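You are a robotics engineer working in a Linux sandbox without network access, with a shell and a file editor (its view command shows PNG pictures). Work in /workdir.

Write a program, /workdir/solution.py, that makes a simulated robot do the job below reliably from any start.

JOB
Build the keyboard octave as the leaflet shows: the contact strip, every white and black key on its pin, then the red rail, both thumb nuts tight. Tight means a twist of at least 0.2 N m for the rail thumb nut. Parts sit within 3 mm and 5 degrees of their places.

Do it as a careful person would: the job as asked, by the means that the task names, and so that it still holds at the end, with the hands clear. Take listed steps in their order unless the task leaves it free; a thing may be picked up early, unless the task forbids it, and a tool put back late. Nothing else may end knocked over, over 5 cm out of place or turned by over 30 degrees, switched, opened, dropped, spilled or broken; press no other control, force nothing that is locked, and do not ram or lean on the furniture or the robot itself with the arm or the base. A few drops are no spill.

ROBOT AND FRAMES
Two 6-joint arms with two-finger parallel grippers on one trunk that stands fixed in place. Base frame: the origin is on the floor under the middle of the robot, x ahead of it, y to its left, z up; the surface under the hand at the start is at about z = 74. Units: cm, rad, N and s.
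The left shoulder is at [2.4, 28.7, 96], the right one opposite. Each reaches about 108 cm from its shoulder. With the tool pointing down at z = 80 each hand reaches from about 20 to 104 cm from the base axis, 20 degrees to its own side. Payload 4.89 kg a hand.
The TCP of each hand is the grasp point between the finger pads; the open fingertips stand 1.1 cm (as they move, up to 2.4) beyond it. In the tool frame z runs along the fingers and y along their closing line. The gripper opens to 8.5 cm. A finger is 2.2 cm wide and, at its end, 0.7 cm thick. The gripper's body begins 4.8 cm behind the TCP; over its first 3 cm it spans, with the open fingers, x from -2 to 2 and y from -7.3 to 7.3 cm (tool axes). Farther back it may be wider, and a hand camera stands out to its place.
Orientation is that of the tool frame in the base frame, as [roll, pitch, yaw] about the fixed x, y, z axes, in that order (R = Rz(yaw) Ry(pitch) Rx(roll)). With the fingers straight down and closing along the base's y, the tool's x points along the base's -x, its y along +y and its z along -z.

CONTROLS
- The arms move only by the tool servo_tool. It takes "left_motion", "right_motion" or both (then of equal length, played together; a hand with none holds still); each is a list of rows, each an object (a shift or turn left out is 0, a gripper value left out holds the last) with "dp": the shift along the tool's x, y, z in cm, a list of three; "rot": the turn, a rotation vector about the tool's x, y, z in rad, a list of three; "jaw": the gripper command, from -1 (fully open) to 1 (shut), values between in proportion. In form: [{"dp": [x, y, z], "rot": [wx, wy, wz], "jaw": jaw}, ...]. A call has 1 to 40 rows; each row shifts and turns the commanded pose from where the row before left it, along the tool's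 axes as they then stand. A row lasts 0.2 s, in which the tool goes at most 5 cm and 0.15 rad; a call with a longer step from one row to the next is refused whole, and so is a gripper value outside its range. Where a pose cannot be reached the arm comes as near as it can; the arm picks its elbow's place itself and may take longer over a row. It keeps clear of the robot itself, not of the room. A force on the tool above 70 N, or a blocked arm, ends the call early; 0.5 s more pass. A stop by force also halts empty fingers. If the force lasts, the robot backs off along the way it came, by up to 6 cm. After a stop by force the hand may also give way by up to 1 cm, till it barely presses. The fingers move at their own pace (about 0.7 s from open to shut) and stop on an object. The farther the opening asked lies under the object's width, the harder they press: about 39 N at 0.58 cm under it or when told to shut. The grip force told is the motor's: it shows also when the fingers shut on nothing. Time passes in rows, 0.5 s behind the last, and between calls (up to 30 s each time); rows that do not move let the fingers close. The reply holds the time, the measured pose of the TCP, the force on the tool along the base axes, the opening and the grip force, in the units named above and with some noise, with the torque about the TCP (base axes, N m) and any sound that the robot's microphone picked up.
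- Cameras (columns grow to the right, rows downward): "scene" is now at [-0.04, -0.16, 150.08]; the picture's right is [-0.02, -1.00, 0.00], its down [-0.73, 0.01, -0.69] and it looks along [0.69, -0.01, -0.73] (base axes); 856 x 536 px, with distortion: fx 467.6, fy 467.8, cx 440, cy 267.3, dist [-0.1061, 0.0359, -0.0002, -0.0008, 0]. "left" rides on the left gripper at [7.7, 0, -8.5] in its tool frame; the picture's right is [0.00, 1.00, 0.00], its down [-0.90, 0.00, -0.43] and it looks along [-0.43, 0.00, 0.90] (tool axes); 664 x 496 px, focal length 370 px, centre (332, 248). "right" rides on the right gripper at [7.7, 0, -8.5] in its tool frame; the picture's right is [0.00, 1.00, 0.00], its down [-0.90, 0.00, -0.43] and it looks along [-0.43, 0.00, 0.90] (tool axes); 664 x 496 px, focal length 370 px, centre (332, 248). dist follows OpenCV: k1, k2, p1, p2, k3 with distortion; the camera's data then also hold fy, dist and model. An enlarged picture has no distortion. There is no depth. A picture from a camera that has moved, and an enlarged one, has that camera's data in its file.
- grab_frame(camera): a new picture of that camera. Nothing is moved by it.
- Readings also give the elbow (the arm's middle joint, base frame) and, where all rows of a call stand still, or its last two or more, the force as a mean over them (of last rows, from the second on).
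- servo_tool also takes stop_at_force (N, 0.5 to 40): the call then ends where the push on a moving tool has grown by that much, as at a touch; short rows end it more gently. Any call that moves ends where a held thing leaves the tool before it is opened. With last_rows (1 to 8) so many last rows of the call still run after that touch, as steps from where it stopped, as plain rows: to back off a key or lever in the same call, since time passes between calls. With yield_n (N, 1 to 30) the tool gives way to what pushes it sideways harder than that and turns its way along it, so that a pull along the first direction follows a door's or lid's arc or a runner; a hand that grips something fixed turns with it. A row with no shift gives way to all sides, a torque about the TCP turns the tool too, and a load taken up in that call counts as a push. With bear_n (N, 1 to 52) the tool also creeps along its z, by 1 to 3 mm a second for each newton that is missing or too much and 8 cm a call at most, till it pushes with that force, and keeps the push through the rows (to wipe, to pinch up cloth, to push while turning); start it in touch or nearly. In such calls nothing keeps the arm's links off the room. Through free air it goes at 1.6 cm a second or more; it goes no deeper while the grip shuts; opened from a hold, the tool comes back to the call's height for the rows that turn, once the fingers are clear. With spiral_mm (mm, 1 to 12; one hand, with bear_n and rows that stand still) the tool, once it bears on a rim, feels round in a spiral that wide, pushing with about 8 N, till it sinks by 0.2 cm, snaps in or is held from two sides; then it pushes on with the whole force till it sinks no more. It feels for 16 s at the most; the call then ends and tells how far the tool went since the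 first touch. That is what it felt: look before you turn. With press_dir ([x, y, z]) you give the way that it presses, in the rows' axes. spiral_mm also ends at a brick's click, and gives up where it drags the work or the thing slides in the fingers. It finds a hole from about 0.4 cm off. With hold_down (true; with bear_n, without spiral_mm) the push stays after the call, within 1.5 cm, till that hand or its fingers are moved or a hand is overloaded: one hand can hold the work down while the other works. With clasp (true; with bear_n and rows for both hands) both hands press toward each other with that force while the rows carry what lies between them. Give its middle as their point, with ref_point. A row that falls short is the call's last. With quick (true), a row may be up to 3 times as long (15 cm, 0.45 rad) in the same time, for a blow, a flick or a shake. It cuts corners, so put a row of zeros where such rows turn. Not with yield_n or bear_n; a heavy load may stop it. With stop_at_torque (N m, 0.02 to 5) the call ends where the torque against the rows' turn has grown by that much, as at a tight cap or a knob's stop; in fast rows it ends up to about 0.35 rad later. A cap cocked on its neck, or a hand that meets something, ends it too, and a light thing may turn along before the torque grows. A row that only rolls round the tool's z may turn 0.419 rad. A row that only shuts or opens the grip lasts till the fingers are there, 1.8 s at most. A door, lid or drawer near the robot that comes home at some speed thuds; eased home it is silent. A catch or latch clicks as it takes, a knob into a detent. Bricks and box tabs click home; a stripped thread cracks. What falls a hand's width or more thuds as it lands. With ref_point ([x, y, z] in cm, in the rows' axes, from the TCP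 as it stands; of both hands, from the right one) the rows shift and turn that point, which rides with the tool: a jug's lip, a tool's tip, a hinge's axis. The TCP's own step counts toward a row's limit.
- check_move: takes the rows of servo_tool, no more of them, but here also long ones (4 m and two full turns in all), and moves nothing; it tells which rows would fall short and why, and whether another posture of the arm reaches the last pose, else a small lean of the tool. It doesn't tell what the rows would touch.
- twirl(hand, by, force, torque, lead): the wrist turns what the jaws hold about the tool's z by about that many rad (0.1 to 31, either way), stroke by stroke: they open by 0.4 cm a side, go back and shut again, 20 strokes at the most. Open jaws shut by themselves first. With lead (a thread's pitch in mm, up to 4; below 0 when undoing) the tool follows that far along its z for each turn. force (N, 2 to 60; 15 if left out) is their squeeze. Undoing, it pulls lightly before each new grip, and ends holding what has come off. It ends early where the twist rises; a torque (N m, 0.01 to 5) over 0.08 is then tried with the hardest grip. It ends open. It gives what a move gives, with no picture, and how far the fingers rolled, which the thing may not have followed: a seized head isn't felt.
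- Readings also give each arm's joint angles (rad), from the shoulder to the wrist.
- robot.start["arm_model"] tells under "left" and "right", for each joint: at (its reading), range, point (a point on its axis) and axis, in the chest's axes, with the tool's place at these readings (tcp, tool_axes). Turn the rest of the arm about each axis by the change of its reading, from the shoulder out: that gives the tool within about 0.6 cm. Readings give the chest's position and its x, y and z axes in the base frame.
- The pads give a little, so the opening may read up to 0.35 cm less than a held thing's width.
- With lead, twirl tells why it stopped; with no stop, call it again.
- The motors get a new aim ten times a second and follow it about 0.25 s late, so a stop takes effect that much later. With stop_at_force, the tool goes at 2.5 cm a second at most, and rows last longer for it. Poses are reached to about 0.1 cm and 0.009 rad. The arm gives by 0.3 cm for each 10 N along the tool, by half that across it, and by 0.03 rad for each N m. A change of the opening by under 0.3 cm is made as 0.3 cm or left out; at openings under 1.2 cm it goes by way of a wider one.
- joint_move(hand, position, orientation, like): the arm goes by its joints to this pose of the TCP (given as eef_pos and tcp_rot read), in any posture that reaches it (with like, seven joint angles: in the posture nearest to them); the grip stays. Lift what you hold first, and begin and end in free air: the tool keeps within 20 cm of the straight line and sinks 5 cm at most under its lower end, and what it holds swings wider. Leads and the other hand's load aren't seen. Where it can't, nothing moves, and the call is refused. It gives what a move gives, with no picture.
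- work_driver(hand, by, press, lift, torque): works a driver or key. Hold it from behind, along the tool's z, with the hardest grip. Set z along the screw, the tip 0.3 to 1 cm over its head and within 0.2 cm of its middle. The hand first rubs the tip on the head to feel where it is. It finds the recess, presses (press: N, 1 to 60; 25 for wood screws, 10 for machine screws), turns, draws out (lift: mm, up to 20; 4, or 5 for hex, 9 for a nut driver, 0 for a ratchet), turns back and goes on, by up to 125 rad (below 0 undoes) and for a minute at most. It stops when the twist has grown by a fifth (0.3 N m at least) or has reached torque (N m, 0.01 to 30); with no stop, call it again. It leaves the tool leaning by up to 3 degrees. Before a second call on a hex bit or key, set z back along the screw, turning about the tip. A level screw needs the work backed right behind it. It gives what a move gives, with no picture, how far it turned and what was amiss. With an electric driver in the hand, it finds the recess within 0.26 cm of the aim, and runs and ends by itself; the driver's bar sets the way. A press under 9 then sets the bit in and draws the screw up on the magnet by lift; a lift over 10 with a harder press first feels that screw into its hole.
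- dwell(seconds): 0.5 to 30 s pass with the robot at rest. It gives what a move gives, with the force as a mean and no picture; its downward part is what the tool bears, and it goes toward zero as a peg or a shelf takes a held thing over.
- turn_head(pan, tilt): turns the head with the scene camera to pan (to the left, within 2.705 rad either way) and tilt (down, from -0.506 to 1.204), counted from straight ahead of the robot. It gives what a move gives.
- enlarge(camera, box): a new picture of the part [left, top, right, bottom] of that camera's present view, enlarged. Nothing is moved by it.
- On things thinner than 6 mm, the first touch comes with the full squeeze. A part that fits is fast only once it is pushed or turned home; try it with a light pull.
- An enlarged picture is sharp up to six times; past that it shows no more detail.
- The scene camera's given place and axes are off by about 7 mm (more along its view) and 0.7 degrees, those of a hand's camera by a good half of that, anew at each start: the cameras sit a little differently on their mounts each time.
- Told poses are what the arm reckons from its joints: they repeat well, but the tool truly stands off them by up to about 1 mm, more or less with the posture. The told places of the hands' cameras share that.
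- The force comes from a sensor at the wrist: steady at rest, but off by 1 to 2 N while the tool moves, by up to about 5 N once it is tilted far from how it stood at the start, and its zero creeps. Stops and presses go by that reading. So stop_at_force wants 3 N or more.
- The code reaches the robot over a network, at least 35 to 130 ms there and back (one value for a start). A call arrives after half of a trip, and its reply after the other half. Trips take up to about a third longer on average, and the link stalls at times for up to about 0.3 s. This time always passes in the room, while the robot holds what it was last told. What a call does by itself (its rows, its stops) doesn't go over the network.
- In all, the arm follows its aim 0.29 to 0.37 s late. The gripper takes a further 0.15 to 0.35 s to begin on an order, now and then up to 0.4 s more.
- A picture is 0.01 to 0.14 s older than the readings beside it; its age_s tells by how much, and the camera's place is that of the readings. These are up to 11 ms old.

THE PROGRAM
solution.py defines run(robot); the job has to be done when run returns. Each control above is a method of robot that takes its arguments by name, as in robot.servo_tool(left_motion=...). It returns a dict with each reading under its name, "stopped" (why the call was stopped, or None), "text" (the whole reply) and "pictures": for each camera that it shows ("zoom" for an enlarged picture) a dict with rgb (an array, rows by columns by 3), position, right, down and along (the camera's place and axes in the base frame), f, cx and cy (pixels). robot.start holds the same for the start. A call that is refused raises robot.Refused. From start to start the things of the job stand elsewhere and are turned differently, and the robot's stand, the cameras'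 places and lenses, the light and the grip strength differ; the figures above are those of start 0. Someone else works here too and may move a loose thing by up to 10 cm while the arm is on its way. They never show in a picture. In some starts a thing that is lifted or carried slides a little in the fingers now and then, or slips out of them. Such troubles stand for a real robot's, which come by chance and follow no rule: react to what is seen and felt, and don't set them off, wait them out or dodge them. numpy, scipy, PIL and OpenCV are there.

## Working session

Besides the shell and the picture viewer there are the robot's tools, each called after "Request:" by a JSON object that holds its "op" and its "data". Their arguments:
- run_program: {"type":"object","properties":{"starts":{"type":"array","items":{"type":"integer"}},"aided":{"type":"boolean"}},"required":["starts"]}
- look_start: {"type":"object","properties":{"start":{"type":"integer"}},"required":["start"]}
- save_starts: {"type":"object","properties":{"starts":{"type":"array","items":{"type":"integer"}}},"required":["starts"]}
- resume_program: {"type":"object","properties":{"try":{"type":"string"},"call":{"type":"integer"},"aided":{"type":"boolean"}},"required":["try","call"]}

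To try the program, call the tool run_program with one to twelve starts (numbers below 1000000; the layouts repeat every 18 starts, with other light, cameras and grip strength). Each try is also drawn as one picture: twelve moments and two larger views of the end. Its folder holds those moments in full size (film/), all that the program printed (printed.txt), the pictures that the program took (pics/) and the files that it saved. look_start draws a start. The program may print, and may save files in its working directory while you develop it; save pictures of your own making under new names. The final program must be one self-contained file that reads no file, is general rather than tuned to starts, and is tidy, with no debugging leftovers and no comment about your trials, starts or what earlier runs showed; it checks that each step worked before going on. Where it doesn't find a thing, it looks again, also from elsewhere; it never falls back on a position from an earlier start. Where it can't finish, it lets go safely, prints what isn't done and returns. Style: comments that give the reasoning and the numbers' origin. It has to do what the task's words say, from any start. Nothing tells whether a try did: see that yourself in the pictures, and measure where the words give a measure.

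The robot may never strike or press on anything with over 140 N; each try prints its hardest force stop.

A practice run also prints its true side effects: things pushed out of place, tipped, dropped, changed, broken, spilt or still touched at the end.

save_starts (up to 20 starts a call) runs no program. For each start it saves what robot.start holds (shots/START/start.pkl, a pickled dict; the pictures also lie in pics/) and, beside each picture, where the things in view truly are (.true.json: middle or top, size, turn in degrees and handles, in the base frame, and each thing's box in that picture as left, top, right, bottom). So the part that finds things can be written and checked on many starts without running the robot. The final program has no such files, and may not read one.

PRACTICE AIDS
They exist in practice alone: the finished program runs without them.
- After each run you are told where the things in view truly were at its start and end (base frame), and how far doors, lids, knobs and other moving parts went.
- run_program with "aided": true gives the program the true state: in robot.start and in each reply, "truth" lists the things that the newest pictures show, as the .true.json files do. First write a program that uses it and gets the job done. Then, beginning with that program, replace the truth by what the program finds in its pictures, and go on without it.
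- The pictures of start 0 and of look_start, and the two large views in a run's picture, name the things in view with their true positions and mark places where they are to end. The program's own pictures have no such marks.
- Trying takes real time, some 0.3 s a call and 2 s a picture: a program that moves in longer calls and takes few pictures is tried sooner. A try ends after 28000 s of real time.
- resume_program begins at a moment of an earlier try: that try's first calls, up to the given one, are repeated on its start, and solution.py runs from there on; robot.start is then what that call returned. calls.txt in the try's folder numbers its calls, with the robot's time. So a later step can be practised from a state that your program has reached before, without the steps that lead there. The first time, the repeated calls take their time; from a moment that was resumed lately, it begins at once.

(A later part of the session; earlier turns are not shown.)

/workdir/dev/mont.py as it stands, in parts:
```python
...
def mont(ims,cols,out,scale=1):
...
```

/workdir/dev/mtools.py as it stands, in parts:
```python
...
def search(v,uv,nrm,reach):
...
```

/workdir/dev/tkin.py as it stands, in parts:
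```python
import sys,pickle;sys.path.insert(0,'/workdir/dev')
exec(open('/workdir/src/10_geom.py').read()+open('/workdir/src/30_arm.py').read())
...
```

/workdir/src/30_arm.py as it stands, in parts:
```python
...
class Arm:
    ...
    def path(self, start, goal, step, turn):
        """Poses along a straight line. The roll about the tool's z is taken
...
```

```bash
cd /workdir && cat dev/collect.py && cat dev/mtools.py && cat dev/mont.py
```

```text
import pickle,time
def run(robot):
    log=[];t0=time.time()
    arms={n:Arm(robot,n) for n in ('left','right')}
    def snap(cam,tag,box=None):
        r=robot.grab_frame(camera=cam) if box is None else robot.enlarge(camera=cam,box=box)
        a=arms.get(cam)
        log.append(dict(tag=tag,hand=cam,pic=r['pictures'][cam if box is None else 'zoom'],pose=a.pose if a else None,opening=a.opening if a else None,truth=r['truth'],joints=a.reply[cam+'_joint angles'] if a else None))
        return r
    park={n:rigid((46,42*a.side,100))@DOWN for n,a in arms.items()}
    for n,a in arms.items(): a.move(park[n],rest=0)
    robot.turn_head(pan=0,tilt=0.76)
    r=snap('scene','scene'); p=r['pictures']['scene']; truth=r['truth']
    def box(y0,y1):
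        P=np.array([(x,y,z) for x in (50,112) for y in (y0,y1) for z in (74,80)])-p['position']
        d=P@p['along'];u=p['cx']+p['f']*(P@p['right'])/d;v=p['cy']+p['f']*(P@p['down'])/d
        return [int(max(0,u.min())),int(max(0,v.min())),int(min(856,u.max())),int(min(536,v.max()))]
    snap('scene','all',box(-58,58))
    for y in (-30,0,30): snap('scene','tile',box(y-28,y+28))
    strip=[t for t in truth if 'strip' in t['name']][0]
    C=np.array(strip['centre'])+[-4,-25.5,0]
    try:
      for n,a in arms.items():
        for dy,yaw,lean in ((0,0,0),(-4,-0.9,0),(4,0.9,0),(0,None,0.45)):
            T=a.viewpoint(C+[0,dy,0],27,yaw,lean); a.move(T); snap(n,'calib')
        mine=[t for t in truth if (t['centre'][1]>C[1])==(n=='left') and 'keyboard' not in t['name'] and 'shirt' not in t['name']]
        sel=[t for t in mine if 'black' in t['name'] or 'strip' in t['name'] or ('white' in t['name'] and abs(t['centre'][0]-(C[0]-9))>.3)]
        sel+=[t for t in mine if 'nut' in t['name']][:1]+[t for t in mine if 'white' in t['name'] and abs(t['centre'][0]-(C[0]-9))<.3][:1]
        while sel:
            t=min(sel,key=lambda t:norm(t['centre']-a.pose[:3,3])); sel.remove(t)
            T=a.viewpoint(np.array(t['centre'])); a.move(T); snap(n,'look '+t['name'])
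        a.move(raised(a.pose,2),park[n],rest=0) if n=='left' else None
    except Trouble as e: print(e)
    print(time.time()-t0,t0)
    pickle.dump(log,open('log.pkl','wb'))
import numpy as np,pickle,cv2
from PIL import Image
from scipy.spatial.transform import Rotation as Rot
from scipy.optimize import least_squares
def rigid(p=(0,0,0),w=(0,0,0)):
    T=np.eye(4);T[:3,:3]=Rot.from_rotvec(w).as_matrix();T[:3,3]=p;return T
def ap(T,P): return np.asarray(P)@T[:3,:3].T+T[:3,3]
inv=np.linalg.inv
class View:
    def __init__(s,pic):
        s.rgb=pic['rgb']; T=np.eye(4)
        T[:3,:3]=Rot.from_matrix(np.array([pic['right'],pic['down'],pic['along']]).T).as_matrix();T[:3,3]=pic['position']
        s.told=T;s.T=T;s.f=pic['f'];s.c=np.array([pic['cx'],pic['cy']])-0.5*HALF
        s.img=cv2.GaussianBlur(np.log(s.rgb.astype(np.float32)+25),(0,0),0.7)
    def proj(s,P,T=None):
        q=ap(inv(s.T if T is None else T),P);return q[...,:2]/q[...,2:]*s.f+s.c
HALF=1
class Shape:
    def __init__(s): s.lines=[];s.rings=[];s.rods=[];s.solids=[]
    def box(s,x0,x1,y0,y1,z0,z1,edges=True):
        s.solids.append(np.array([[1,0,0,x1],[-1,0,0,-x0],[0,1,0,y1],[0,-1,0,-y0],[0,0,1,z1],[0,0,-1,-z0]]+[[0,0,1,z1]]*4,float))
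        if edges: s.prism([(x0,y0),(x1,y0),(x1,y1),(x0,y1)],z0,z1,edges)
    def prism(s,poly,z0,z1,edges=True):
        for a,b in zip(poly,poly[1:]+poly[:1]):
            s.lines+=[[(*a,z1),(*b,z1)]]
            if edges!='top': s.lines+=[[(*a,z0),(*b,z0)],[(*a,z0),(*a,z1)]]
    def cyl(s,x,y,z0,z1,r,top=True):
        s.rods.append((x,y,z0,z1,r))
        if top: s.rings.append((x,y,z1,r))
        a=np.arange(8)*np.pi/4
        s.solids.append(np.array([[np.cos(t),np.sin(t),0,r*.92+x*np.cos(t)+y*np.sin(t)] for t in a]+[[0,0,1,z1],[0,0,-1,-z0]]))
    def samples(s,eye,counts=None):
        segs=[np.array(l,float) for l in s.lines]
        for x,y,z0,z1,r in s.rods:
            d=eye[:2]-[x,y];a=np.arctan2(d[1],d[0]);b=np.arccos(min(1,r/np.linalg.norm(d)))
            for t in (a+b,a-b): segs.append(np.array([[x+r*np.cos(t),y+r*np.sin(t),z] for z in (z0,z1)]))
        if counts is None: counts=[int(np.clip(np.linalg.norm(b-a)/0.3,3,30)) for a,b in segs]
        P=[];T=[]
        for (a,b),n in zip(segs,counts):
            t=(np.arange(n)+.8)/(n+.6);P.append(a+t[:,None]*(b-a));T.append(np.tile((b-a)/np.linalg.norm(b-a),(n,1)))
        for x,y,z,r in s.rings:
            t=np.arange(16)*np.pi/8;P.append(np.c_[x+r*np.cos(t),y+r*np.sin(t),0*t+z]);T.append(np.c_[-np.sin(t),np.cos(t),0*t])
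        return np.vstack(P),np.vstack(T),counts
def hidden(P,eye,solids):
    S=np.array(solids);n=S[...,:3];d=S[...,3]-0.015
    num=d[None]-np.einsum('mfk,nk->nmf',n,P);den=np.einsum('mfk,nk->nmf',n,eye-P)
    den=np.where(abs(den)<1e-9,1e-9,den);t=num/den
    t0=np.where(den<0,t,0).max(2);t1=np.where(den>0,t,1).min(2)
    return (t1>t0).any(1)
def search(v,uv,nrm,reach):
    s=np.arange(-reach-1,reach+1.1,0.5);tg=np.c_[-nrm[:,1],nrm[:,0]]
    prof=0
    for k in (-1.5,0,1.5):
        g=(uv[:,None]+s[None,:,None]*nrm[:,None]+k*tg[:,None]).astype(np.float32)
        prof=prof+cv2.remap(v.img,g[...,0],g[...,1],cv2.INTER_LINEAR,borderMode=cv2.BORDER_REPLICATE)/3
    g=np.linalg.norm(prof[:,2:]-prof[:,:-2],axis=2);s=s[1:-1]
    pk=(g[:,1:-1]>=g[:,:-2])&(g[:,1:-1]>g[:,2:])&(g[:,1:-1]>0.035)
    sc=pk*np.minimum(g[:,1:-1],0.25)*np.exp(-.5*(s[1:-1]/(reach*.6))**2)
    j=sc.argmax(1)+1;i=np.arange(len(j));a,b,c=g[i,j-1],g[i,j],g[i,j+1]
    return s[j]+0.25*(a-c)/np.minimum(a-2*b+c,-1e-6),sc.max(1)>0
def fit(items,x0,prior,reaches=(10,6,4,3,2,2),out=None,cols=3):
    """items: list of (view, fn(x)->(shape,Tobj,Tcam), mask)"""
    names=list(x0);x=np.array([x0[k] for k in names],float);xp=x.copy();sg=np.array([prior.get(k,1.) for k in names])
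    for reach in reaches:
        data=[]
        for v,fn,mask in items:
            sh,To,Tc=fn(dict(zip(names,x)));eye=ap(inv(To),Tc[:3,3]);P,T,cn=sh.samples(eye)
            uv=v.proj(ap(To,P),Tc);t=v.proj(ap(To,P+.01*T),Tc)-uv;t/=np.linalg.norm(t,axis=1)[:,None];n=np.c_[t[:,1],-t[:,0]]
            ok=~hidden(P,eye,sh.solids)&(uv>4).all(1)&(uv<np.array(v.rgb.shape[1::-1])-5).all(1)
            if mask is not None: ok[ok]&=~mask[uv[ok,1].astype(int),uv[ok,0].astype(int)]
            vis=ok.copy()
            off,f=search(v,uv,n,reach);ok&=f
            data.append((cn,ok,(uv+off[:,None]*n)[ok],n[ok],vis))
        def res(x):
            r=[];d=dict(zip(names,x))
            for (v,fn,_),(cn,ok,tg,n,_) in zip(items,data):
                sh,To,Tc=fn(d);P=sh.samples(ap(inv(To),Tc[:3,3]),cn)[0][ok]
                r.append(((v.proj(ap(To,P),Tc)-tg)*n).sum(1))
            return np.concatenate(r)
        for it in range(1):
            r=res(x);J=np.array([(res(x+np.eye(len(x))[k]*1e-4)-r)/1e-4 for k in range(len(x))]).T;dx=0*x
            for k in range(6):
                w=1/(1+((r+J@dx)/(reach*.25))**2)
                H=(J.T*w)@J+np.diag(1/sg**2);dx=-np.linalg.solve(H,(J.T*w)@r+(x-xp)/sg**2)
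            x=x+dx
        print(reach,len(r),'med',np.median(abs(r+J@dx)).round(3))
    sd=np.sqrt(np.diag(inv(H)))
    print({k:(round(float(a),3),round(float(b),3)) for k,a,b in zip(names,x,sd)})
    ims=[]
    for (v,fn,_),(cn,ok,tg,n,vis) in zip(items,data):
        sh,To,Tc=fn(dict(zip(names,x)));P=sh.samples(ap(inv(To),Tc[:3,3]),cn)[0];uv=v.proj(ap(To,P),Tc)
        im=cv2.resize((255*(v.rgb/255.)**.7).astype(np.uint8),None,fx=1.5,fy=1.5,interpolation=cv2.INTER_CUBIC)
        for u,o in zip(uv[vis],ok[vis]): cv2.circle(im,tuple((((u+.5)*1.5-.5)*16).astype(int)),16,(0,255,0) if o else (255,0,0),-1,cv2.LINE_AA,4)
        ims.append(im)
    from mont import mont
    mont(ims[:out] if out else ims,cols,'/workdir/pics/m.png')
    return dict(zip(names,x))
def finger_mask(v):
    m=np.zeros(v.rgb.shape[:2],np.uint8)
    for sg in (-1,1):
        poly=np.array([(205,298),(205,370),(150,496),(-400,900),(-400,420),(0,420),(50,415),(60,390),(100,385),(160,298)],float)
        poly[:,0]=332+sg*(poly[:,0]-332)
        poly=(poly-[332,248])/369.6*v.f+v.c
        cv2.fillPoly(m,[poly.astype(np.int32)],1)
    return m>0
import sys,pickle,numpy as np,cv2
from PIL import Image
def mont(ims,cols,out,scale=1):
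    h=max(i.shape[0] for i in ims); w=max(i.shape[1] for i in ims)
    rows=(len(ims)+cols-1)//cols
    M=np.zeros((h*rows,w*cols,3),np.uint8)
    for k,i in enumerate(ims):
        if i.ndim==2: i=np.dstack([i]*3)
        M[k//cols*h:k//cols*h+i.shape[0],k%cols*w:k%cols*w+i.shape[1]]=i
    if scale!=1: M=cv2.resize(M,None,fx=scale,fy=scale,interpolation=cv2.INTER_AREA)
    Image.fromarray(M).save(out)
if __name__=='__main__':
    L=pickle.load(open(sys.argv[1]+'/log.pkl','rb'))
    idx=eval(sys.argv[2]); cols=int(sys.argv[3]); sc=float(sys.argv[4]) if len(sys.argv)>4 else 1
    ims=[]
    for i in idx:
        im=L[i]['pic']['rgb'].copy(); cv2.putText(im,f"{i} {L[i]['tag']}",(5,18),0,0.6,(255,255,0),2); ims.append(im)
    mont(ims,cols,'/workdir/pics/m.png',sc)
```

```bash
cd /workdir && python3 -c "
import pickle
for r in ('008_start23','008_start32','008_start19'):
    L=pickle.load(open('runs/'+r+'/log.pkl','rb'))
    print(r,[(i,l['tag'],l['pic']['rgb'].shape,round(l['pic']['f'])) for i,l in enumerate(L)])
print(L[1]['truth'][:3]); print(L[1]['pic'].keys())
"; python3 dev/mont.py runs/008_start32 "[1,2,3,4]" 2 1
```

```text
008_start23 [(0, 'scene', (536, 856, 3), 444), (1, 'all', (537, 856, 3), 594), (2, 'tile', (537, 856, 3), 1161), (3, 'tile', (537, 856, 3), 1201), (4, 'tile', (537, 856, 3), 1164), (5, 'calib', (496, 664, 3), 370), (6, 'calib', (496, 664, 3), 370), (7, 'calib', (496, 664, 3), 370), (8, 'calib', (496, 664, 3), 370), (9, 'look left notched white key', (496, 664, 3), 370), (10, 'look contact strip', (496, 664, 3), 370), (11, 'look right notched white key', (496, 664, 3), 370), (12, 'calib', (496, 664, 3), 370), (13, 'calib', (496, 664, 3), 370), (14, 'calib', (496, 664, 3), 370), (15, 'calib', (496, 664, 3), 370), (16, 'look twice notched white key',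 (496, 664, 3), 370), (17, 'look left notched white key', (496, 664, 3), 370), (18, 'look twice notched white key', (496, 664, 3), 370), (19, 'look rail thumb nut', (496, 664, 3), 370), (20, 'look loose black key', (496, 664, 3), 370), (21, 'look loose black key', (496, 664, 3), 370), (22, 'look loose black key', (496, 664, 3), 370), (23, 'look loose black key', (496, 664, 3), 370), (24, 'look loose black key', (496, 664, 3), 370)]
008_start32 [(0, 'scene', (536, 856, 3), 409), (1, 'all', (537, 856, 3), 594), (2, 'tile', (537, 856, 3), 1165), (3, 'tile', (537, 856, 3), 1205), (4, 'tile', (537, 856, 3), 1168), (5, 'calib', (496, 664, 3), 370), (6, 'calib', (496, 664, 3), 370), (7, 'calib', (496, 664, 3), 370), (8, 'calib', (496, 664, 3), 370), (9, 'look left notched white key', (496, 664, 3), 370), (10, 'look right notched white key', (496, 664, 3), 370), (11, 'look contact strip', (496, 664, 3), 370), (12, 'calib', (496, 664, 3), 370), (13, 'calib', (496, 664, 3), 370), (14, 'calib', (496, 664, 3), 370), (15, 'calib', (496, 664, 3), 370), (16, 'look twice notched white key', (496, 664, 3), 370), (17, 'look twice notched white key', (496, 664, 3), 370), (18, 'look rail thumb nut', (496, 664, 3), 370), (19, 'look loose black key', (496, 664, 3), 370), (20, 'look loose black key', (496, 664, 3), 370), (21, 'look loose black key', (496, 664, 3), 370), (22, 'look loose black key', (496, 664, 3), 370), (23, 'look loose black key', (496, 664, 3), 370)]
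008_start19 [(0, 'scene', (536, 856, 3), 383), (1, 'all', (537, 856, 3), 594), (2, 'tile', (537, 856, 3), 1161), (3, 'tile', (537, 856, 3), 1202), (4, 'tile', (537, 856, 3), 1165), (5, 'calib', (496, 664, 3), 370), (6, 'calib', (496, 664, 3), 370), (7, 'calib', (496, 664, 3), 370), (8, 'calib', (496, 664, 3), 370), (9, 'look contact strip', (496, 664, 3), 370), (10, 'look right notched white key', (496, 664, 3), 370), (11, 'calib', (496, 664, 3), 370), (12, 'calib', (496, 664, 3), 370), (13, 'calib', (496, 664, 3), 370), (14, 'calib', (496, 664, 3), 370), (15, 'look loose black key', (496, 664, 3), 370), (16, 'look twice notched white key', (496, 664, 3), 370), (17, 'look rail thumb nut', (496, 664, 3), 370), (18, 'look loose black key', (496, 664, 3), 370), (19, 'look loose black key', (496, 664, 3), 370), (20, 'look loose black key', (496, 664, 3), 370), (21, 'look loose black key', (496, 664, 3), 370), (22, 'look twice notched white key', (496, 664, 3), 370)]
[{'name': 'contact strip', 'centre': [85.0, 39.5, 76.6], 'size': [19.0, 2.0, 0.9], 'yaw': -90.0, 'tilt': 0, 'foot_top_z': [76.1, 77.0]}, {'name': 'red hinge rail', 'centre': [91.0, 39.5, 76.5], 'size': [22.0, 2.2, 0.9], 'yaw': -90.0, 'tilt': 0, 'foot_top_z': [76.1, 77.0]}, {'name': 'right notched white key', 'centre': [72.0, 47.5, 76.0], 'size': [2.2, 15.0, 1.8], 'yaw': -87.0, 'tilt': 0, 'foot_top_z': [75.1, 76.9]}]
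dict_keys(['position', 'right', 'down', 'along', 'f', 'cx', 'cy', 'age_s', 'rgb'])
```

View /workdir/pics/m.png

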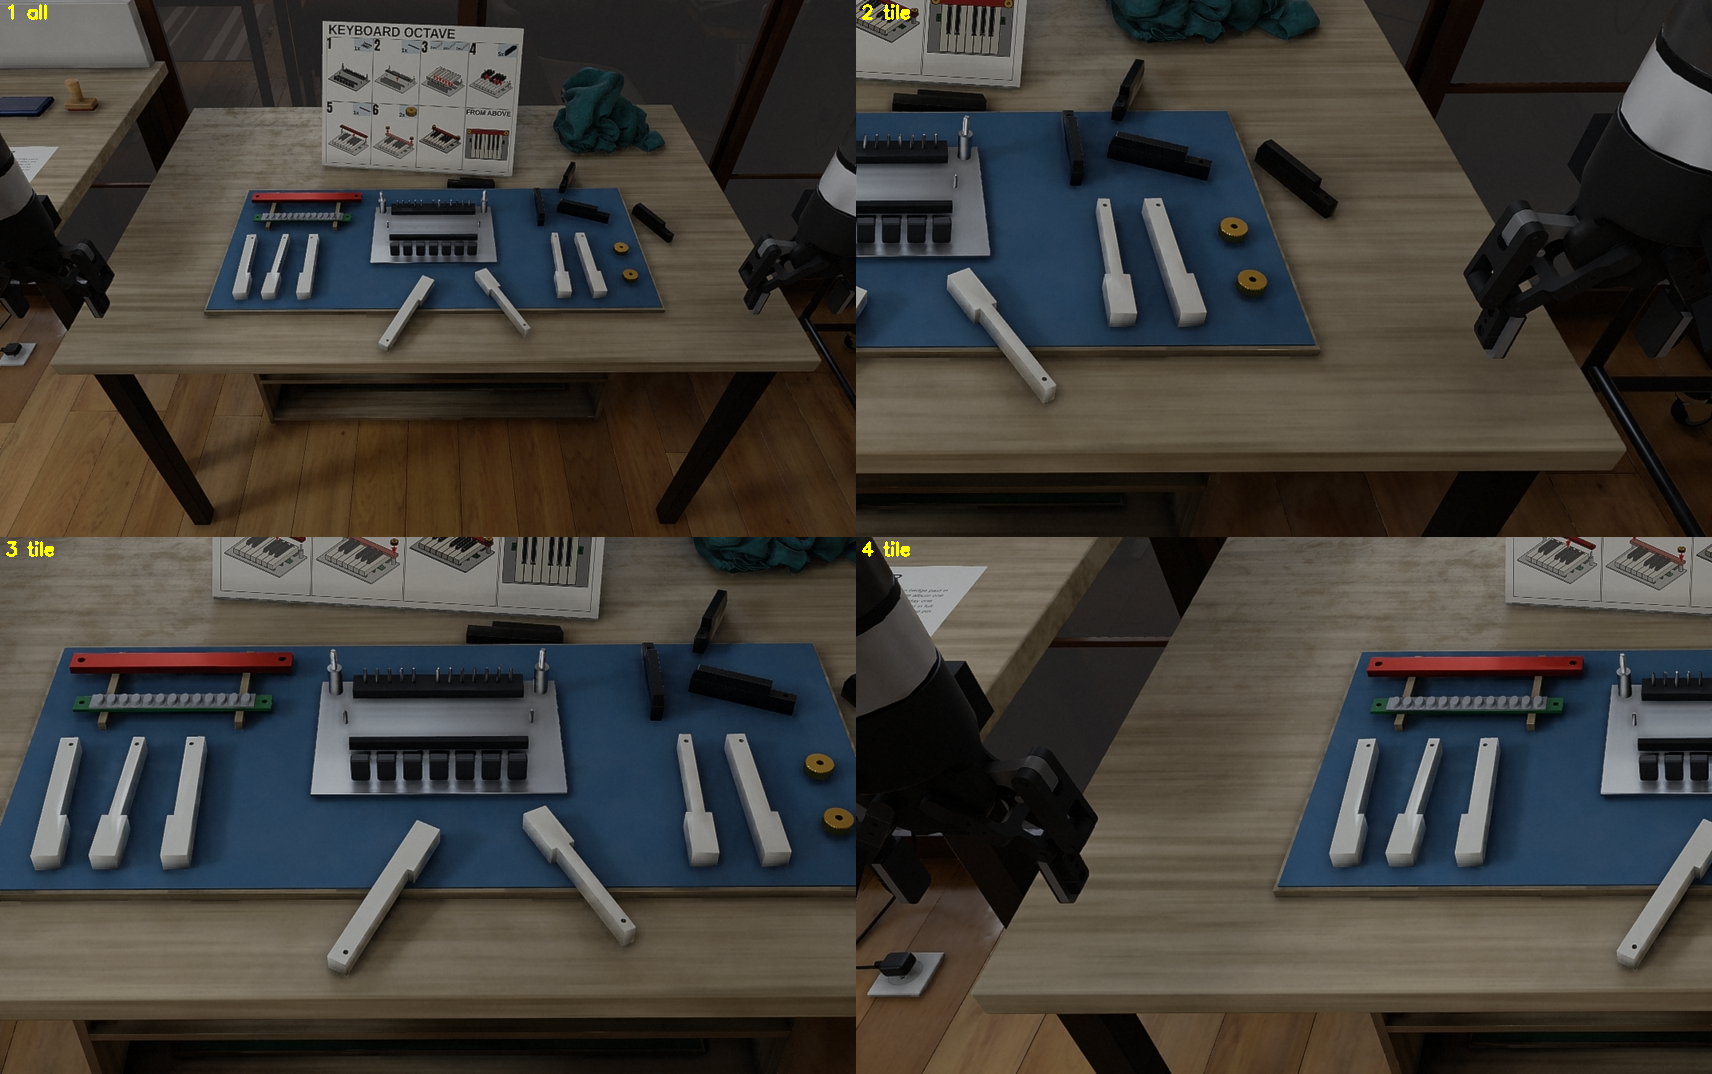

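Request:
{"op": "run_program", "data": {"starts": [36,56,75,40,60,79,44,47,66,51], "aided": true}}

```text
start 36: the program ran to its end; ended at 55 s after 49 calls; force stops 0; side effects: none; picture: runs/009_start36/film.png
truly, at the start (base frame, cm): contact strip middle [85.0, 24.5, 76.6], turned -90.0 degrees; red hinge rail middle [91.0, 24.5, 76.5], turned -90.0 degrees; right notched white key middle [72.0, 32.5, 76.0], turned -87.0 degrees; twice notched white key middle [72.0, -23.5, 76.0], turned -92.0 degrees; left notched white key middle [61.3, 0.1, 75.9], turned 72.0 degrees; right notched white key middle [72.0, -29.0, 76.0], turned -88.0 degrees; twice notched white key middle [72.0, 27.0, 76.0], turned -92.0 degrees; twice notched white key middle [67.5, -12.2, 76.0], turned 177.0 degrees; left notched white key middle [63.8, 9.7, 76.0], turned -89.0 degrees; loose black key middle [96.1, -35.0, 76.5], turned -86.0 degrees; loose black key middle [79.1, -44.3, 75.4], turned 49.0 degrees; loose black key middle [59.8, -27.7, 75.4], turned -174.0 degrees; loose black key middle [90.1, -20.1, 76.5], turned 26.0 degrees; loose black key middle [94.5, -42.5, 76.2], turned 33.0 degrees; rail thumb nut middle [69.0, -35.5, 75.7], turned -90.0 degrees; rail thumb nut middle [76.0, -35.5, 75.7], turned -90.0 degrees
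truly, at the end (base frame, cm): contact strip middle [85.0, 24.5, 76.6], turned -90.0 degrees; red hinge rail middle [91.0, 24.5, 76.5], turned -90.0 degrees; right notched white key middle [72.0, 32.5, 76.0], turned -87.0 degrees; twice notched white key middle [72.0, -23.5, 76.0], turned -92.0 degrees; left notched white key middle [61.3, 0.1, 75.9], turned 72.0 degrees; right notched white key middle [72.0, -29.0, 76.0], turned -88.0 degrees; twice notched white key middle [72.0, 27.0, 76.0], turned -92.0 degrees; twice notched white key middle [67.5, -12.2, 76.0], turned 177.0 degrees; left notched white key middle [63.8, 9.7, 76.0], turned -89.0 degrees; loose black key middle [96.1, -35.0, 76.5], turned -86.0 degrees; loose black key middle [59.8, -27.7, 75.4], turned -174.0 degrees; loose black key middle [90.1, -20.1, 76.5], turned 26.0 degrees; loose black key middle [94.5, -42.5, 76.2], turned 33.0 degrees; rail thumb nut middle [69.0, -35.5, 75.7], turned -90.0 degrees; keyboard chassis middle [81.0, -1.0, 77.9], turned -90.0 degrees; keyboard parts board middle [79.0, -1.0, 75.0], turned -90.0 degrees
121.9384434223175 1798598981.6625063

start 56: the program ran to its end; ended at 51 s after 47 calls; force stops 0; side effects: none; picture: runs/009_start56/film.png
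truly, at the start (base frame, cm): contact strip middle [85.0, 29.5, 76.6], turned -90.0 degrees; red hinge rail middle [91.0, 29.5, 76.5], turned -90.0 degrees; right notched white key middle [72.0, 37.5, 76.0], turned -87.0 degrees; twice notched white key middle [59.2, -3.6, 75.7], turned 113.0 degrees; left notched white key middle [75.9, 46.8, 74.9], turned 91.0 degrees; right notched white key middle [72.0, -24.0, 76.0], turned -88.0 degrees; twice notched white key middle [72.0, 32.0, 76.0], turned -92.0 degrees; twice notched white key middle [72.0, -13.0, 76.0], turned -87.0 degrees; left notched white key middle [72.0, 26.5, 76.0], turned -88.0 degrees; loose black key middle [89.4, -17.2, 76.5], turned 61.0 degrees; loose black key middle [94.6, -3.5, 76.5], turned -47.0 degrees; loose black key middle [86.9, -27.7, 76.5], turned -32.0 degrees; loose black key middle [90.3, -38.6, 74.6], turned -24.0 degrees; loose black key middle [77.4, -40.0, 75.4], turned 70.0 degrees; rail thumb nut middle [69.0, -30.5, 75.7], turned -90.0 degrees; rail thumb nut middle [76.0, -30.5, 75.7], turned -90.0 degrees
truly, at the end (base frame, cm): contact strip middle [85.0, 29.5, 76.6], turned -90.0 degrees; red hinge rail middle [91.0, 29.5, 76.5], turned -90.0 degrees; right notched white key middle [72.0, 37.5, 76.0], turned -87.0 degrees; twice notched white key middle [59.2, -3.6, 75.7], turned 113.0 degrees; left notched white key middle [75.9, 46.8, 74.9], turned 91.0 degrees; twice notched white key middle [72.0, 32.0, 76.0], turned -92.0 degrees; twice notched white key middle [72.0, -13.0, 76.0], turned -87.0 degrees; left notched white key middle [72.0, 26.5, 76.0], turned -88.0 degrees; loose black key middle [89.4, -17.2, 76.5], turned 61.0 degrees; loose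 black key middle [94.6, -3.5, 76.5], turned -47.0 degrees; loose black key middle [86.9, -27.7, 76.5], turned -32.0 degrees; keyboard chassis middle [81.0, 4.0, 77.9], turned -90.0 degrees; keyboard parts board middle [79.0, 4.0, 75.0], turned -90.0 degrees; keyboard octave leaflet middle [112.4, 8.9, 87.3], turned -96.0 degrees; teal t-shirt middle [119.2, -34.8, 78.4], its own corners (two of the hem, then the upper outer ends) [[109.8, -35.6, 74.3], [120.2, -33.0, 74.2], [111.1, -47.7, 75.2], [112.3, -28.8, 74.1]], the middle of its top edge [130.2, -38.0, 74.5], 12% lying open
97.36971664428711 1798598938.9191864

start 75: the program ran to its end; ended at 49 s after 45 calls; force stops 0; side effects: none; picture: runs/009_start75/film.png
truly, at the start (base frame, cm): contact strip middle [85.0, 29.5, 76.6], turned -90.0 degrees; red hinge rail middle [91.0, 29.5, 76.5], turned -90.0 degrees; right notched white key middle [72.0, 37.5, 76.0], turned -87.0 degrees; twice notched white key middle [72.0, -18.5, 76.0], turned -92.0 degrees; left notched white key middle [59.8, 10.9, 75.7], turned -118.0 degrees; right notched white key middle [72.0, -24.0, 76.0], turned -88.0 degrees; twice notched white key middle [72.0, 32.0, 76.0], turned -92.0 degrees; twice notched white key middle [72.0, -13.0, 76.0], turned -87.0 degrees; left notched white key middle [72.0, 26.5, 76.0], turned -88.0 degrees; loose black key middle [66.0, -5.9, 76.5], turned 129.0 degrees; loose black key middle [90.2, -20.9, 76.5], turned -41.0 degrees; loose black key middle [98.3, -22.6, 74.6], turned 4.0 degrees; loose black key middle [95.1, -34.2, 76.5], turned -118.0 degrees; loose black key middle [88.4, -40.8, 74.6], turned 1.0 degrees; rail thumb nut middle [69.0, -30.5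, 75.7], turned -90.0 degrees; rail thumb nut middle [76.0, -30.5, 75.7], turned -90.0 degrees
truly, at the end (base frame, cm): contact strip middle [85.0, 29.5, 76.6], turned -90.0 degrees; red hinge rail middle [91.0, 29.5, 76.5], turned -90.0 degrees; right notched white key middle [72.0, 37.5, 76.0], turned -87.0 degrees; twice notched white key middle [72.0, -18.5, 76.0], turned -92.0 degrees; left notched white key middle [59.8, 10.9, 75.7], turned -118.0 degrees; right notched white key middle [72.0, -24.0, 76.0], turned -88.0 degrees; twice notched white key middle [72.0, 32.0, 76.0], turned -92.0 degrees; twice notched white key middle [72.0, -13.0, 76.0], turned -87.0 degrees; left notched white key middle [72.0, 26.5, 76.0], turned -88.0 degrees; loose black key middle [66.0, -5.9, 76.5], turned 129.0 degrees; loose black key middle [90.2, -20.9, 76.5], turned -41.0 degrees; loose black key middle [98.3, -22.6, 74.6], turned 4.0 degrees; loose black key middle [95.1, -34.2, 76.5], turned -118.0 degrees; loose black key middle [88.4, -40.8, 74.6], turned 1.0 degrees; rail thumb nut middle [69.0, -30.5, 75.7], turned -90.0 degrees; rail thumb nut middle [76.0, -30.5, 75.7], turned -90.0 degrees
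106.45402479171753 1798598940.6808918

start 40: the program ran to its end; ended at 57 s after 47 calls; force stops 0; side effects: none; picture: runs/009_start40/film.png
truly, at the start (base frame, cm): contact strip middle [85.0, 24.5, 76.6], turned -90.0 degrees; red hinge rail middle [91.0, 24.5, 76.5], turned -90.0 degrees; right notched white key middle [72.0, 32.5, 76.0], turned -87.0 degrees; twice notched white key middle [72.0, -23.5, 76.0], turned -92.0 degrees; left notched white key middle [72.0, 16.0, 76.0], turned -93.0 degrees; right notched white key middle [72.0, -29.0, 76.0], turned -88.0 degrees; twice notched white key middle [72.0, 27.0, 76.0], turned -92.0 degrees; twice notched white key middle [59.0, -23.7, 74.9], turned -167.0 degrees; left notched white key middle [60.2, 4.3, 75.8], turned 68.0 degrees; loose black key middle [95.3, -10.9, 76.5], turned 15.0 degrees; loose black key middle [75.7, -17.7, 76.5], turned -58.0 degrees; loose black key middle [90.4, -43.1, 76.1], turned 140.0 degrees; loose black key middle [76.9, -45.4, 75.4], turned -168.0 degrees; loose black key middle [98.0, -29.1, 76.1], turned -146.0 degrees; rail thumb nut middle [69.0, -35.5, 75.7], turned -90.0 degrees; rail thumb nut middle [76.0, -35.5, 75.7], turned -90.0 degrees
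truly, at the end (base frame, cm): contact strip middle [85.0, 24.5, 76.6], turned -90.0 degrees; red hinge rail middle [91.0, 24.5, 76.5], turned -90.0 degrees; right notched white key middle [72.0, 32.5, 76.0], turned -87.0 degrees; twice notched white key middle [72.0, -23.5, 76.0], turned -92.0 degrees; left notched white key middle [72.0, 16.0, 76.0], turned -93.0 degrees; right notched white key middle [72.0, -29.0, 76.0], turned -88.0 degrees; twice notched white key middle [72.0, 27.0, 76.0], turned -92.0 degrees; twice notched white key middle [59.0, -23.7, 74.9], turned -167.0 degrees; left notched white key middle [60.2, 4.3, 75.8], turned 68.0 degrees; loose black key middle [95.3, -10.9, 76.5], turned 15.0 degrees; loose black key middle [75.7, -17.7, 76.5], turned -58.0 degrees; loose black key middle [90.4, -43.1, 76.1], turned 140.0 degrees; loose black key middle [76.9, -45.4, 75.4], turned -168.0 degrees; loose black key middle [98.0, -29.1, 76.1], turned -146.0 degrees; rail thumb nut middle [69.0, -35.5, 75.7], turned -90.0 degrees; rail thumb nut middle [76.0, -35.5, 75.7], turned -90.0 degrees
121.61075115203857 1798598965.096697

start 60: the program ran to its end; ended at 55 s after 49 calls; force stops 0; side effects: none; picture: runs/009_start60/film.png
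truly, at the start (base frame, cm): contact strip middle [85.0, 19.5, 76.6], turned -90.0 degrees; red hinge rail middle [91.0, 19.5, 76.5], turned -90.0 degrees; right notched white key middle [72.0, 27.5, 76.0], turned -87.0 degrees; twice notched white key middle [72.0, -28.5, 76.0], turned -92.0 degrees; left notched white key middle [59.3, 6.7, 75.7], turned -62.0 degrees; right notched white key middle [72.0, -34.0, 76.0], turned -88.0 degrees; twice notched white key middle [72.0, 22.0, 76.0], turned -92.0 degrees; twice notched white key middle [63.1, -17.6, 76.0], turned -155.0 degrees; left notched white key middle [66.9, 34.9, 74.9], turned 86.0 degrees; loose black key middle [88.5, -22.5, 76.5], turned -88.0 degrees; loose black key middle [97.5, -41.8, 76.3], turned -114.0 degrees; loose black key middle [97.3, -31.9, 76.3], turned 116.0 degrees; loose black key middle [80.0, -49.4, 75.4], turned 99.0 degrees; loose black key middle [87.6, -35.1, 76.5], turned 153.0 degrees; rail thumb nut middle [69.0, -40.5, 75.7], turned -90.0 degrees; rail thumb nut middle [76.0, -40.5, 75.7], turned -90.0 degrees
truly, at the end (base frame, cm): contact strip middle [85.0, 19.5, 76.6], turned -90.0 degrees; red hinge rail middle [91.0, 19.5, 76.5], turned -90.0 degrees; right notched white key middle [72.0, 27.5, 76.0], turned -87.0 degrees; twice notched white key middle [72.0, -28.5, 76.0], turned -92.0 degrees; left notched white key middle [59.3, 6.7, 75.7], turned -62.0 degrees; right notched white key middle [72.0, -34.0, 76.0], turned -88.0 degrees; twice notched white key middle [72.0, 22.0, 76.0], turned -92.0 degrees; twice notched white key middle [63.1, -17.6, 76.0], turned -155.0 degrees; left notched white key middle [66.9, 34.9, 74.9], turned 86.0 degrees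; loose black key middle [88.5, -22.5, 76.5], turned -88.0 degrees; loose black key middle [97.5, -41.8, 76.3], turned -114.0 degrees; loose black key middle [97.3, -31.9, 76.3], turned 116.0 degrees; loose black key middle [87.6, -35.1, 76.5], turned 153.0 degrees; rail thumb nut middle [69.0, -40.5, 75.7], turned -90.0 degrees; rail thumb nut middle [76.0, -40.5, 75.7], turned -90.0 degrees; keyboard chassis middle [81.0, -6.0, 77.9], turned -90.0 degrees
115.1360547542572 1798598963.5069485

start 79: the program ran to its end; ended at 56 s after 47 calls; force stops 0; side effects: none; picture: runs/009_start79/film.png
truly, at the start (base frame, cm): contact strip middle [85.0, 24.5, 76.6], turned -90.0 degrees; red hinge rail middle [91.0, 24.5, 76.5], turned -90.0 degrees; right notched white key middle [72.0, 32.5, 76.0], turned -87.0 degrees; twice notched white key middle [72.0, -23.5, 76.0], turned -92.0 degrees; left notched white key middle [57.5, -0.7, 75.0], turned 70.0 degrees; right notched white key middle [72.0, -29.0, 76.0], turned -88.0 degrees; twice notched white key middle [72.0, 27.0, 76.0], turned -92.0 degrees; twice notched white key middle [69.2, -16.1, 76.0], turned 95.0 degrees; left notched white key middle [72.0, 21.5, 76.0], turned -88.0 degrees; loose black key middle [90.5, -39.9, 76.5], turned 102.0 degrees; loose black key middle [86.5, -20.0, 76.5], turned 90.0 degrees; loose black key middle [97.8, -8.7, 75.4], turned 174.0 degrees; loose black key middle [91.7, -33.7, 76.5], turned 105.0 degrees; loose black key middle [89.5, -27.9, 76.5], turned 88.0 degrees; rail thumb nut middle [69.0, -35.5, 75.7], turned -90.0 degrees; rail thumb nut middle [76.0, -35.5, 75.7], turned -90.0 degrees
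truly, at the end (base frame, cm): contact strip middle [85.0, 24.5, 76.6], turned -90.0 degrees; red hinge rail middle [91.0, 24.5, 76.5], turned -90.0 degrees; right notched white key middle [72.0, 32.5, 76.0], turned -87.0 degrees; twice notched white key middle [72.0, -23.5, 76.0], turned -92.0 degrees; left notched white key middle [57.5, -0.7, 75.0], turned 70.0 degrees; right notched white key middle [72.0, -29.0, 76.0], turned -88.0 degrees; twice notched white key middle [72.0, 27.0, 76.0], turned -92.0 degrees; twice notched white key middle [69.2, -16.1, 76.0], turned 95.0 degrees; left notched white key middle [72.0, 21.5, 76.0], turned -88.0 degrees; loose black key middle [86.5, -20.0, 76.5], turned 90.0 degrees; loose black key middle [97.8, -8.7, 75.4], turned 174.0 degrees; loose black key middle [89.5, -27.9, 76.5], turned 88.0 degrees; keyboard chassis middle [81.0, -1.0, 77.9], turned -90.0 degrees; keyboard octave leaflet middle [112.1, 3.2, 87.3], turned -96.0 degrees; keyboard parts board middle [79.0, -1.0, 75.0], turned -90.0 degrees; teal t-shirt middle [119.2, -39.7, 78.4], its own corners (two of the hem, then the upper outer ends) [[109.8, -40.5, 74.3], [120.2, -37.9, 74.2], [111.1, -52.6, 75.2], [112.3, -33.8, 74.1]], the middle of its top edge [130.2, -42.9, 74.5], 12% lying open
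106.80931425094604 1798598940.3101037

start 44: the program ran to its end; ended at 55 s after 47 calls; force stops 0; side effects: none; picture: runs/009_start44/film.png
truly, at the start (base frame, cm): contact strip middle [90.0, 19.5, 76.6], turned -90.0 degrees; red hinge rail middle [96.0, 19.5, 76.5], turned -90.0 degrees; right notched white key middle [77.0, 27.5, 76.0], turned -87.0 degrees; twice notched white key middle [77.0, -28.5, 76.0], turned -92.0 degrees; left notched white key middle [66.0, 9.9, 75.9], turned -112.0 degrees; right notched white key middle [77.0, -34.0, 76.0], turned -88.0 degrees; twice notched white key middle [77.0, 22.0, 76.0], turned -92.0 degrees; twice notched white key middle [63.9, -2.7, 75.7], turned -126.0 degrees; left notched white key middle [77.0, 16.5, 76.0], turned -88.0 degrees; loose black key middle [98.0, -14.5, 76.5], turned 8.0 degrees; loose black key middle [71.9, -22.6, 76.5], turned -56.0 degrees; loose black key middle [96.5, -26.6, 76.5], turned 60.0 degrees; loose black key middle [98.0, -48.6, 76.1], turned -157.0 degrees; loose black key middle [93.5, -40.5, 76.5], turned -88.0 degrees; rail thumb nut middle [74.0, -40.5, 75.7], turned -90.0 degrees; rail thumb nut middle [81.0, -40.5, 75.7], turned -90.0 degrees
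truly, at the end (base frame, cm): contact strip middle [90.0, 19.5, 76.6], turned -90.0 degrees; red hinge rail middle [96.0, 19.5, 76.5], turned -90.0 degrees; right notched white key middle [77.0, 27.5, 76.0], turned -87.0 degrees; twice notched white key middle [77.0, -28.5, 76.0], turned -92.0 degrees; left notched white key middle [66.0, 9.9, 75.9], turned -112.0 degrees; twice notched white key middle [77.0, 22.0, 76.0], turned -92.0 degrees; twice notched white key middle [63.9, -2.7, 75.7], turned -126.0 degrees; left notched white key middle [77.0, 16.5, 76.0], turned -88.0 degrees; loose black key middle [98.0, -14.5, 76.5], turned 8.0 degrees; loose black key middle [71.9, -22.6, 76.5], turned -56.0 degrees; loose black key middle [96.5, -26.6, 76.5], turned 60.0 degrees; keyboard chassis middle [86.0, -6.0, 77.9], turned -90.0 degrees; keyboard parts board middle [84.0, -6.0, 75.0], turned -90.0 degrees; keyboard octave leaflet middle [118.3, -11.2, 87.3], turned -97.0 degrees; teal t-shirt middle [124.2, -44.7, 78.4], its own corners (two of the hem, then the upper outer ends) [[114.8, -45.5, 74.3], [125.2, -42.9, 74.2], [116.1, -57.6, 75.2], [117.3, -38.8, 74.1]], the middle of its top edge [135.2, -47.9, 74.5], 12% lying open
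112.46096801757812 1798598959.7703516

start 47: the program ran to its end; ended at 52 s after 47 calls; force stops 0; side effects: none; picture: runs/009_start47/film.png
truly, at the start (base frame, cm): contact strip middle [85.0, 29.5, 76.6], turned -90.0 degrees; red hinge rail middle [91.0, 29.5, 76.5], turned -90.0 degrees; right notched white key middle [72.0, 37.5, 76.0], turned -87.0 degrees; twice notched white key middle [72.0, -18.5, 76.0], turned -92.0 degrees; left notched white key middle [59.8, 11.2, 75.7], turned 52.0 degrees; right notched white key middle [72.0, -24.0, 76.0], turned -88.0 degrees; twice notched white key middle [72.0, 32.0, 76.0], turned -92.0 degrees; twice notched white key middle [59.7, -34.2, 74.9], turned -13.0 degrees; left notched white key middle [72.0, 26.5, 76.0], turned -88.0 degrees; loose black key middle [77.8, -12.0, 76.5], turned 95.0 degrees; loose black key middle [88.5, -17.0, 76.5], turned -92.0 degrees; loose black key middle [98.5, -34.2, 74.6], turned 138.0 degrees; loose black key middle [90.0, -24.2, 76.5], turned 131.0 degrees; loose black key middle [81.6, -39.1, 75.4], turned -63.0 degrees; rail thumb nut middle [69.0, -30.5, 75.7], turned -90.0 degrees; rail thumb nut middle [76.0, -30.5, 75.7], turned -90.0 degrees
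truly, at the end (base frame, cm): contact strip middle [85.0, 29.5, 76.6], turned -90.0 degrees; red hinge rail middle [91.0, 29.5, 76.5], turned -90.0 degrees; right notched white key middle [72.0, 37.5, 76.0], turned -87.0 degrees; twice notched white key middle [72.0, -18.5, 76.0], turned -92.0 degrees; left notched white key middle [59.8, 11.2, 75.7], turned 52.0 degrees; right notched white key middle [72.0, -24.0, 76.0], turned -88.0 degrees; twice notched white key middle [72.0, 32.0, 76.0], turned -92.0 degrees; twice notched white key middle [59.7, -34.2, 74.9], turned -13.0 degrees; left notched white key middle [72.0, 26.5, 76.0], turned -88.0 degrees; loose black key middle [77.8, -12.0, 76.5], turned 95.0 degrees; loose black key middle [88.5, -17.0, 76.5], turned -92.0 degrees; loose black key middle [98.5, -34.2, 74.6], turned 138.0 degrees; loose black key middle [90.0, -24.2, 76.5], turned 131.0 degrees; loose black key middle [81.6, -39.1, 75.4], turned -63.0 degrees; rail thumb nut middle [69.0, -30.5, 75.7], turned -90.0 degrees; rail thumb nut middle [76.0, -30.5, 75.7], turned -90.0 degrees
99.49379348754883 1798598941.4428742

start 66: the program ran to its end; ended at 57 s after 49 calls; force stops 0; side effects: none; picture: runs/009_start66/film.png
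truly, at the start (base frame, cm): contact strip middle [85.0, 24.5, 76.6], turned -90.0 degrees; red hinge rail middle [91.0, 24.5, 76.5], turned -90.0 degrees; right notched white key middle [72.0, 32.5, 76.0], turned -87.0 degrees; twice notched white key middle [72.0, -23.5, 76.0], turned -92.0 degrees; left notched white key middle [58.3, -5.9, 75.6], turned -48.0 degrees; right notched white key middle [72.0, -29.0, 76.0], turned -88.0 degrees; twice notched white key middle [72.0, 27.0, 76.0], turned -92.0 degrees; twice notched white key middle [66.9, -17.6, 76.0], turned -84.0 degrees; left notched white key middle [58.8, 14.9, 75.1], turned -92.0 degrees; loose black key middle [89.4, -16.7, 76.5], turned -85.0 degrees; loose black key middle [88.5, -22.0, 76.5], turned -92.0 degrees; loose black key middle [88.4, -26.5, 76.5], turned -89.0 degrees; loose black key middle [93.9, -36.8, 76.5], turned 155.0 degrees; loose black key middle [88.5, -44.7, 75.4], turned 92.0 degrees; rail thumb nut middle [69.0, -35.5, 75.7], turned -90.0 degrees; rail thumb nut middle [76.0, -35.5, 75.7], turned -90.0 degrees
truly, at the end (base frame, cm): contact strip middle [85.0, 24.5, 76.6], turned -90.0 degrees; red hinge rail middle [91.0, 24.5, 76.5], turned -90.0 degrees; right notched white key middle [72.0, 32.5, 76.0], turned -87.0 degrees; twice notched white key middle [72.0, -23.5, 76.0], turned -92.0 degrees; left notched white key middle [58.3, -5.9, 75.6], turned -48.0 degrees; right notched white key middle [72.0, -29.0, 76.0], turned -88.0 degrees; twice notched white key middle [72.0, 27.0, 76.0], turned -92.0 degrees; twice notched white key middle [66.9, -17.6, 76.0], turned -84.0 degrees; left notched white key middle [58.8, 14.9, 75.1], turned -92.0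 degrees; loose black key middle [89.4, -16.7, 76.5], turned -85.0 degrees; loose black key middle [88.4, -26.5, 76.5], turned -89.0 degrees; loose black key middle [93.9, -36.8, 76.5], turned 155.0 degrees; loose black key middle [88.5, -44.7, 75.4], turned 92.0 degrees; rail thumb nut middle [69.0, -35.5, 75.7], turned -90.0 degrees; rail thumb nut middle [76.0, -35.5, 75.7], turned -90.0 degrees; keyboard parts board middle [79.0, -1.0, 75.0], turned -90.0 degrees
116.450279712677 1798598963.36063

start 51: the program ran to its end; ended at 51 s after 47 calls; force stops 0; side effects: none; picture: runs/009_start51/film.png
truly, at the start (base frame, cm): contact strip middle [85.0, 34.5, 76.6], turned -90.0 degrees; red hinge rail middle [91.0, 34.5, 76.5], turned -90.0 degrees; right notched white key middle [72.0, 42.5, 76.0], turned -87.0 degrees; twice notched white key middle [72.0, -13.5, 76.0], turned -92.0 degrees; left notched white key middle [97.0, 37.5, 75.6], turned -171.0 degrees; right notched white key middle [72.0, -19.0, 76.0], turned -88.0 degrees; twice notched white key middle [72.0, 37.0, 76.0], turned -92.0 degrees; twice notched white key middle [60.2, 4.3, 75.8], turned -121.0 degrees; left notched white key middle [72.0, 31.5, 76.0], turned -88.0 degrees; loose black key middle [97.3, -28.3, 75.4], turned 2.0 degrees; loose black key middle [98.2, -5.4, 74.6], turned 2.0 degrees; loose black key middle [61.2, -14.5, 75.4], turned -180.0 degrees; loose black key middle [89.1, -5.4, 76.5], turned -83.0 degrees; loose black key middle [90.3, -33.7, 75.4], turned 117.0 degrees; rail thumb nut middle [69.0, -25.5, 75.7], turned -90.0 degrees; rail thumb nut middle [76.0, -25.5, 75.7], turned -90.0 degrees
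truly, at the end (base frame, cm): contact strip middle [85.0, 34.5, 76.6], turned -90.0 degrees; red hinge rail middle [91.0, 34.5, 76.5], turned -90.0 degrees; right notched white key middle [72.0, 42.5, 76.0], turned -87.0 degrees; twice notched white key middle [72.0, -13.5, 76.0], turned -92.0 degrees; left notched white key middle [97.0, 37.5, 75.6], turned -171.0 degrees; right notched white key middle [72.0, -19.0, 76.0], turned -88.0 degrees; twice notched white key middle [72.0, 37.0, 76.0], turned -92.0 degrees; twice notched white key middle [60.2, 4.3, 75.8], turned -121.0 degrees; left notched white key middle [72.0, 31.5, 76.0], turned -88.0 degrees; loose black key middle [97.3, -28.3, 75.4], turned 2.0 degrees; loose black key middle [98.2, -5.4, 74.6], turned 2.0 degrees; loose black key middle [61.2, -14.5, 75.4], turned -180.0 degrees; loose black key middle [89.1, -5.4, 76.5], turned -83.0 degrees; loose black key middle [90.3, -33.7, 75.4], turned 117.0 degrees; keyboard octave leaflet middle [111.6, 3.8, 87.3], turned -91.0 degrees; keyboard chassis middle [81.0, 9.0, 77.9], turned -90.0 degrees
106.61333084106445 1798598986.0881455
```

```bash
cd /workdir && cat > dev/data.py <<'EOF'
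import pickle,glob,re,numpy as np
def logs():
    out={}
    for p in sorted(glob.glob('/workdir/runs/00[89]_start*/log.pkl')):
        out[int(re.search(r'start(\d+)',p).group(1))]=p
    return out
def load(s): return pickle.load(open(logs()[s],'rb'))
EOF
python3 - <<'EOF'
import sys; sys.path.insert(0,'/workdir/dev')
from data import *; from mont import mont; import cv2
ims=[]
for s in logs():
    L=load(s); im=L[1]['pic']['rgb'][60:400,100:760].copy(); cv2.putText(im,str(s),(5,20),0,.7,(255,255,0),2); ims.append(im)
mont(ims[:12],3,'/workdir/pics/m.png')
EOF
```

```text
(no output)
```

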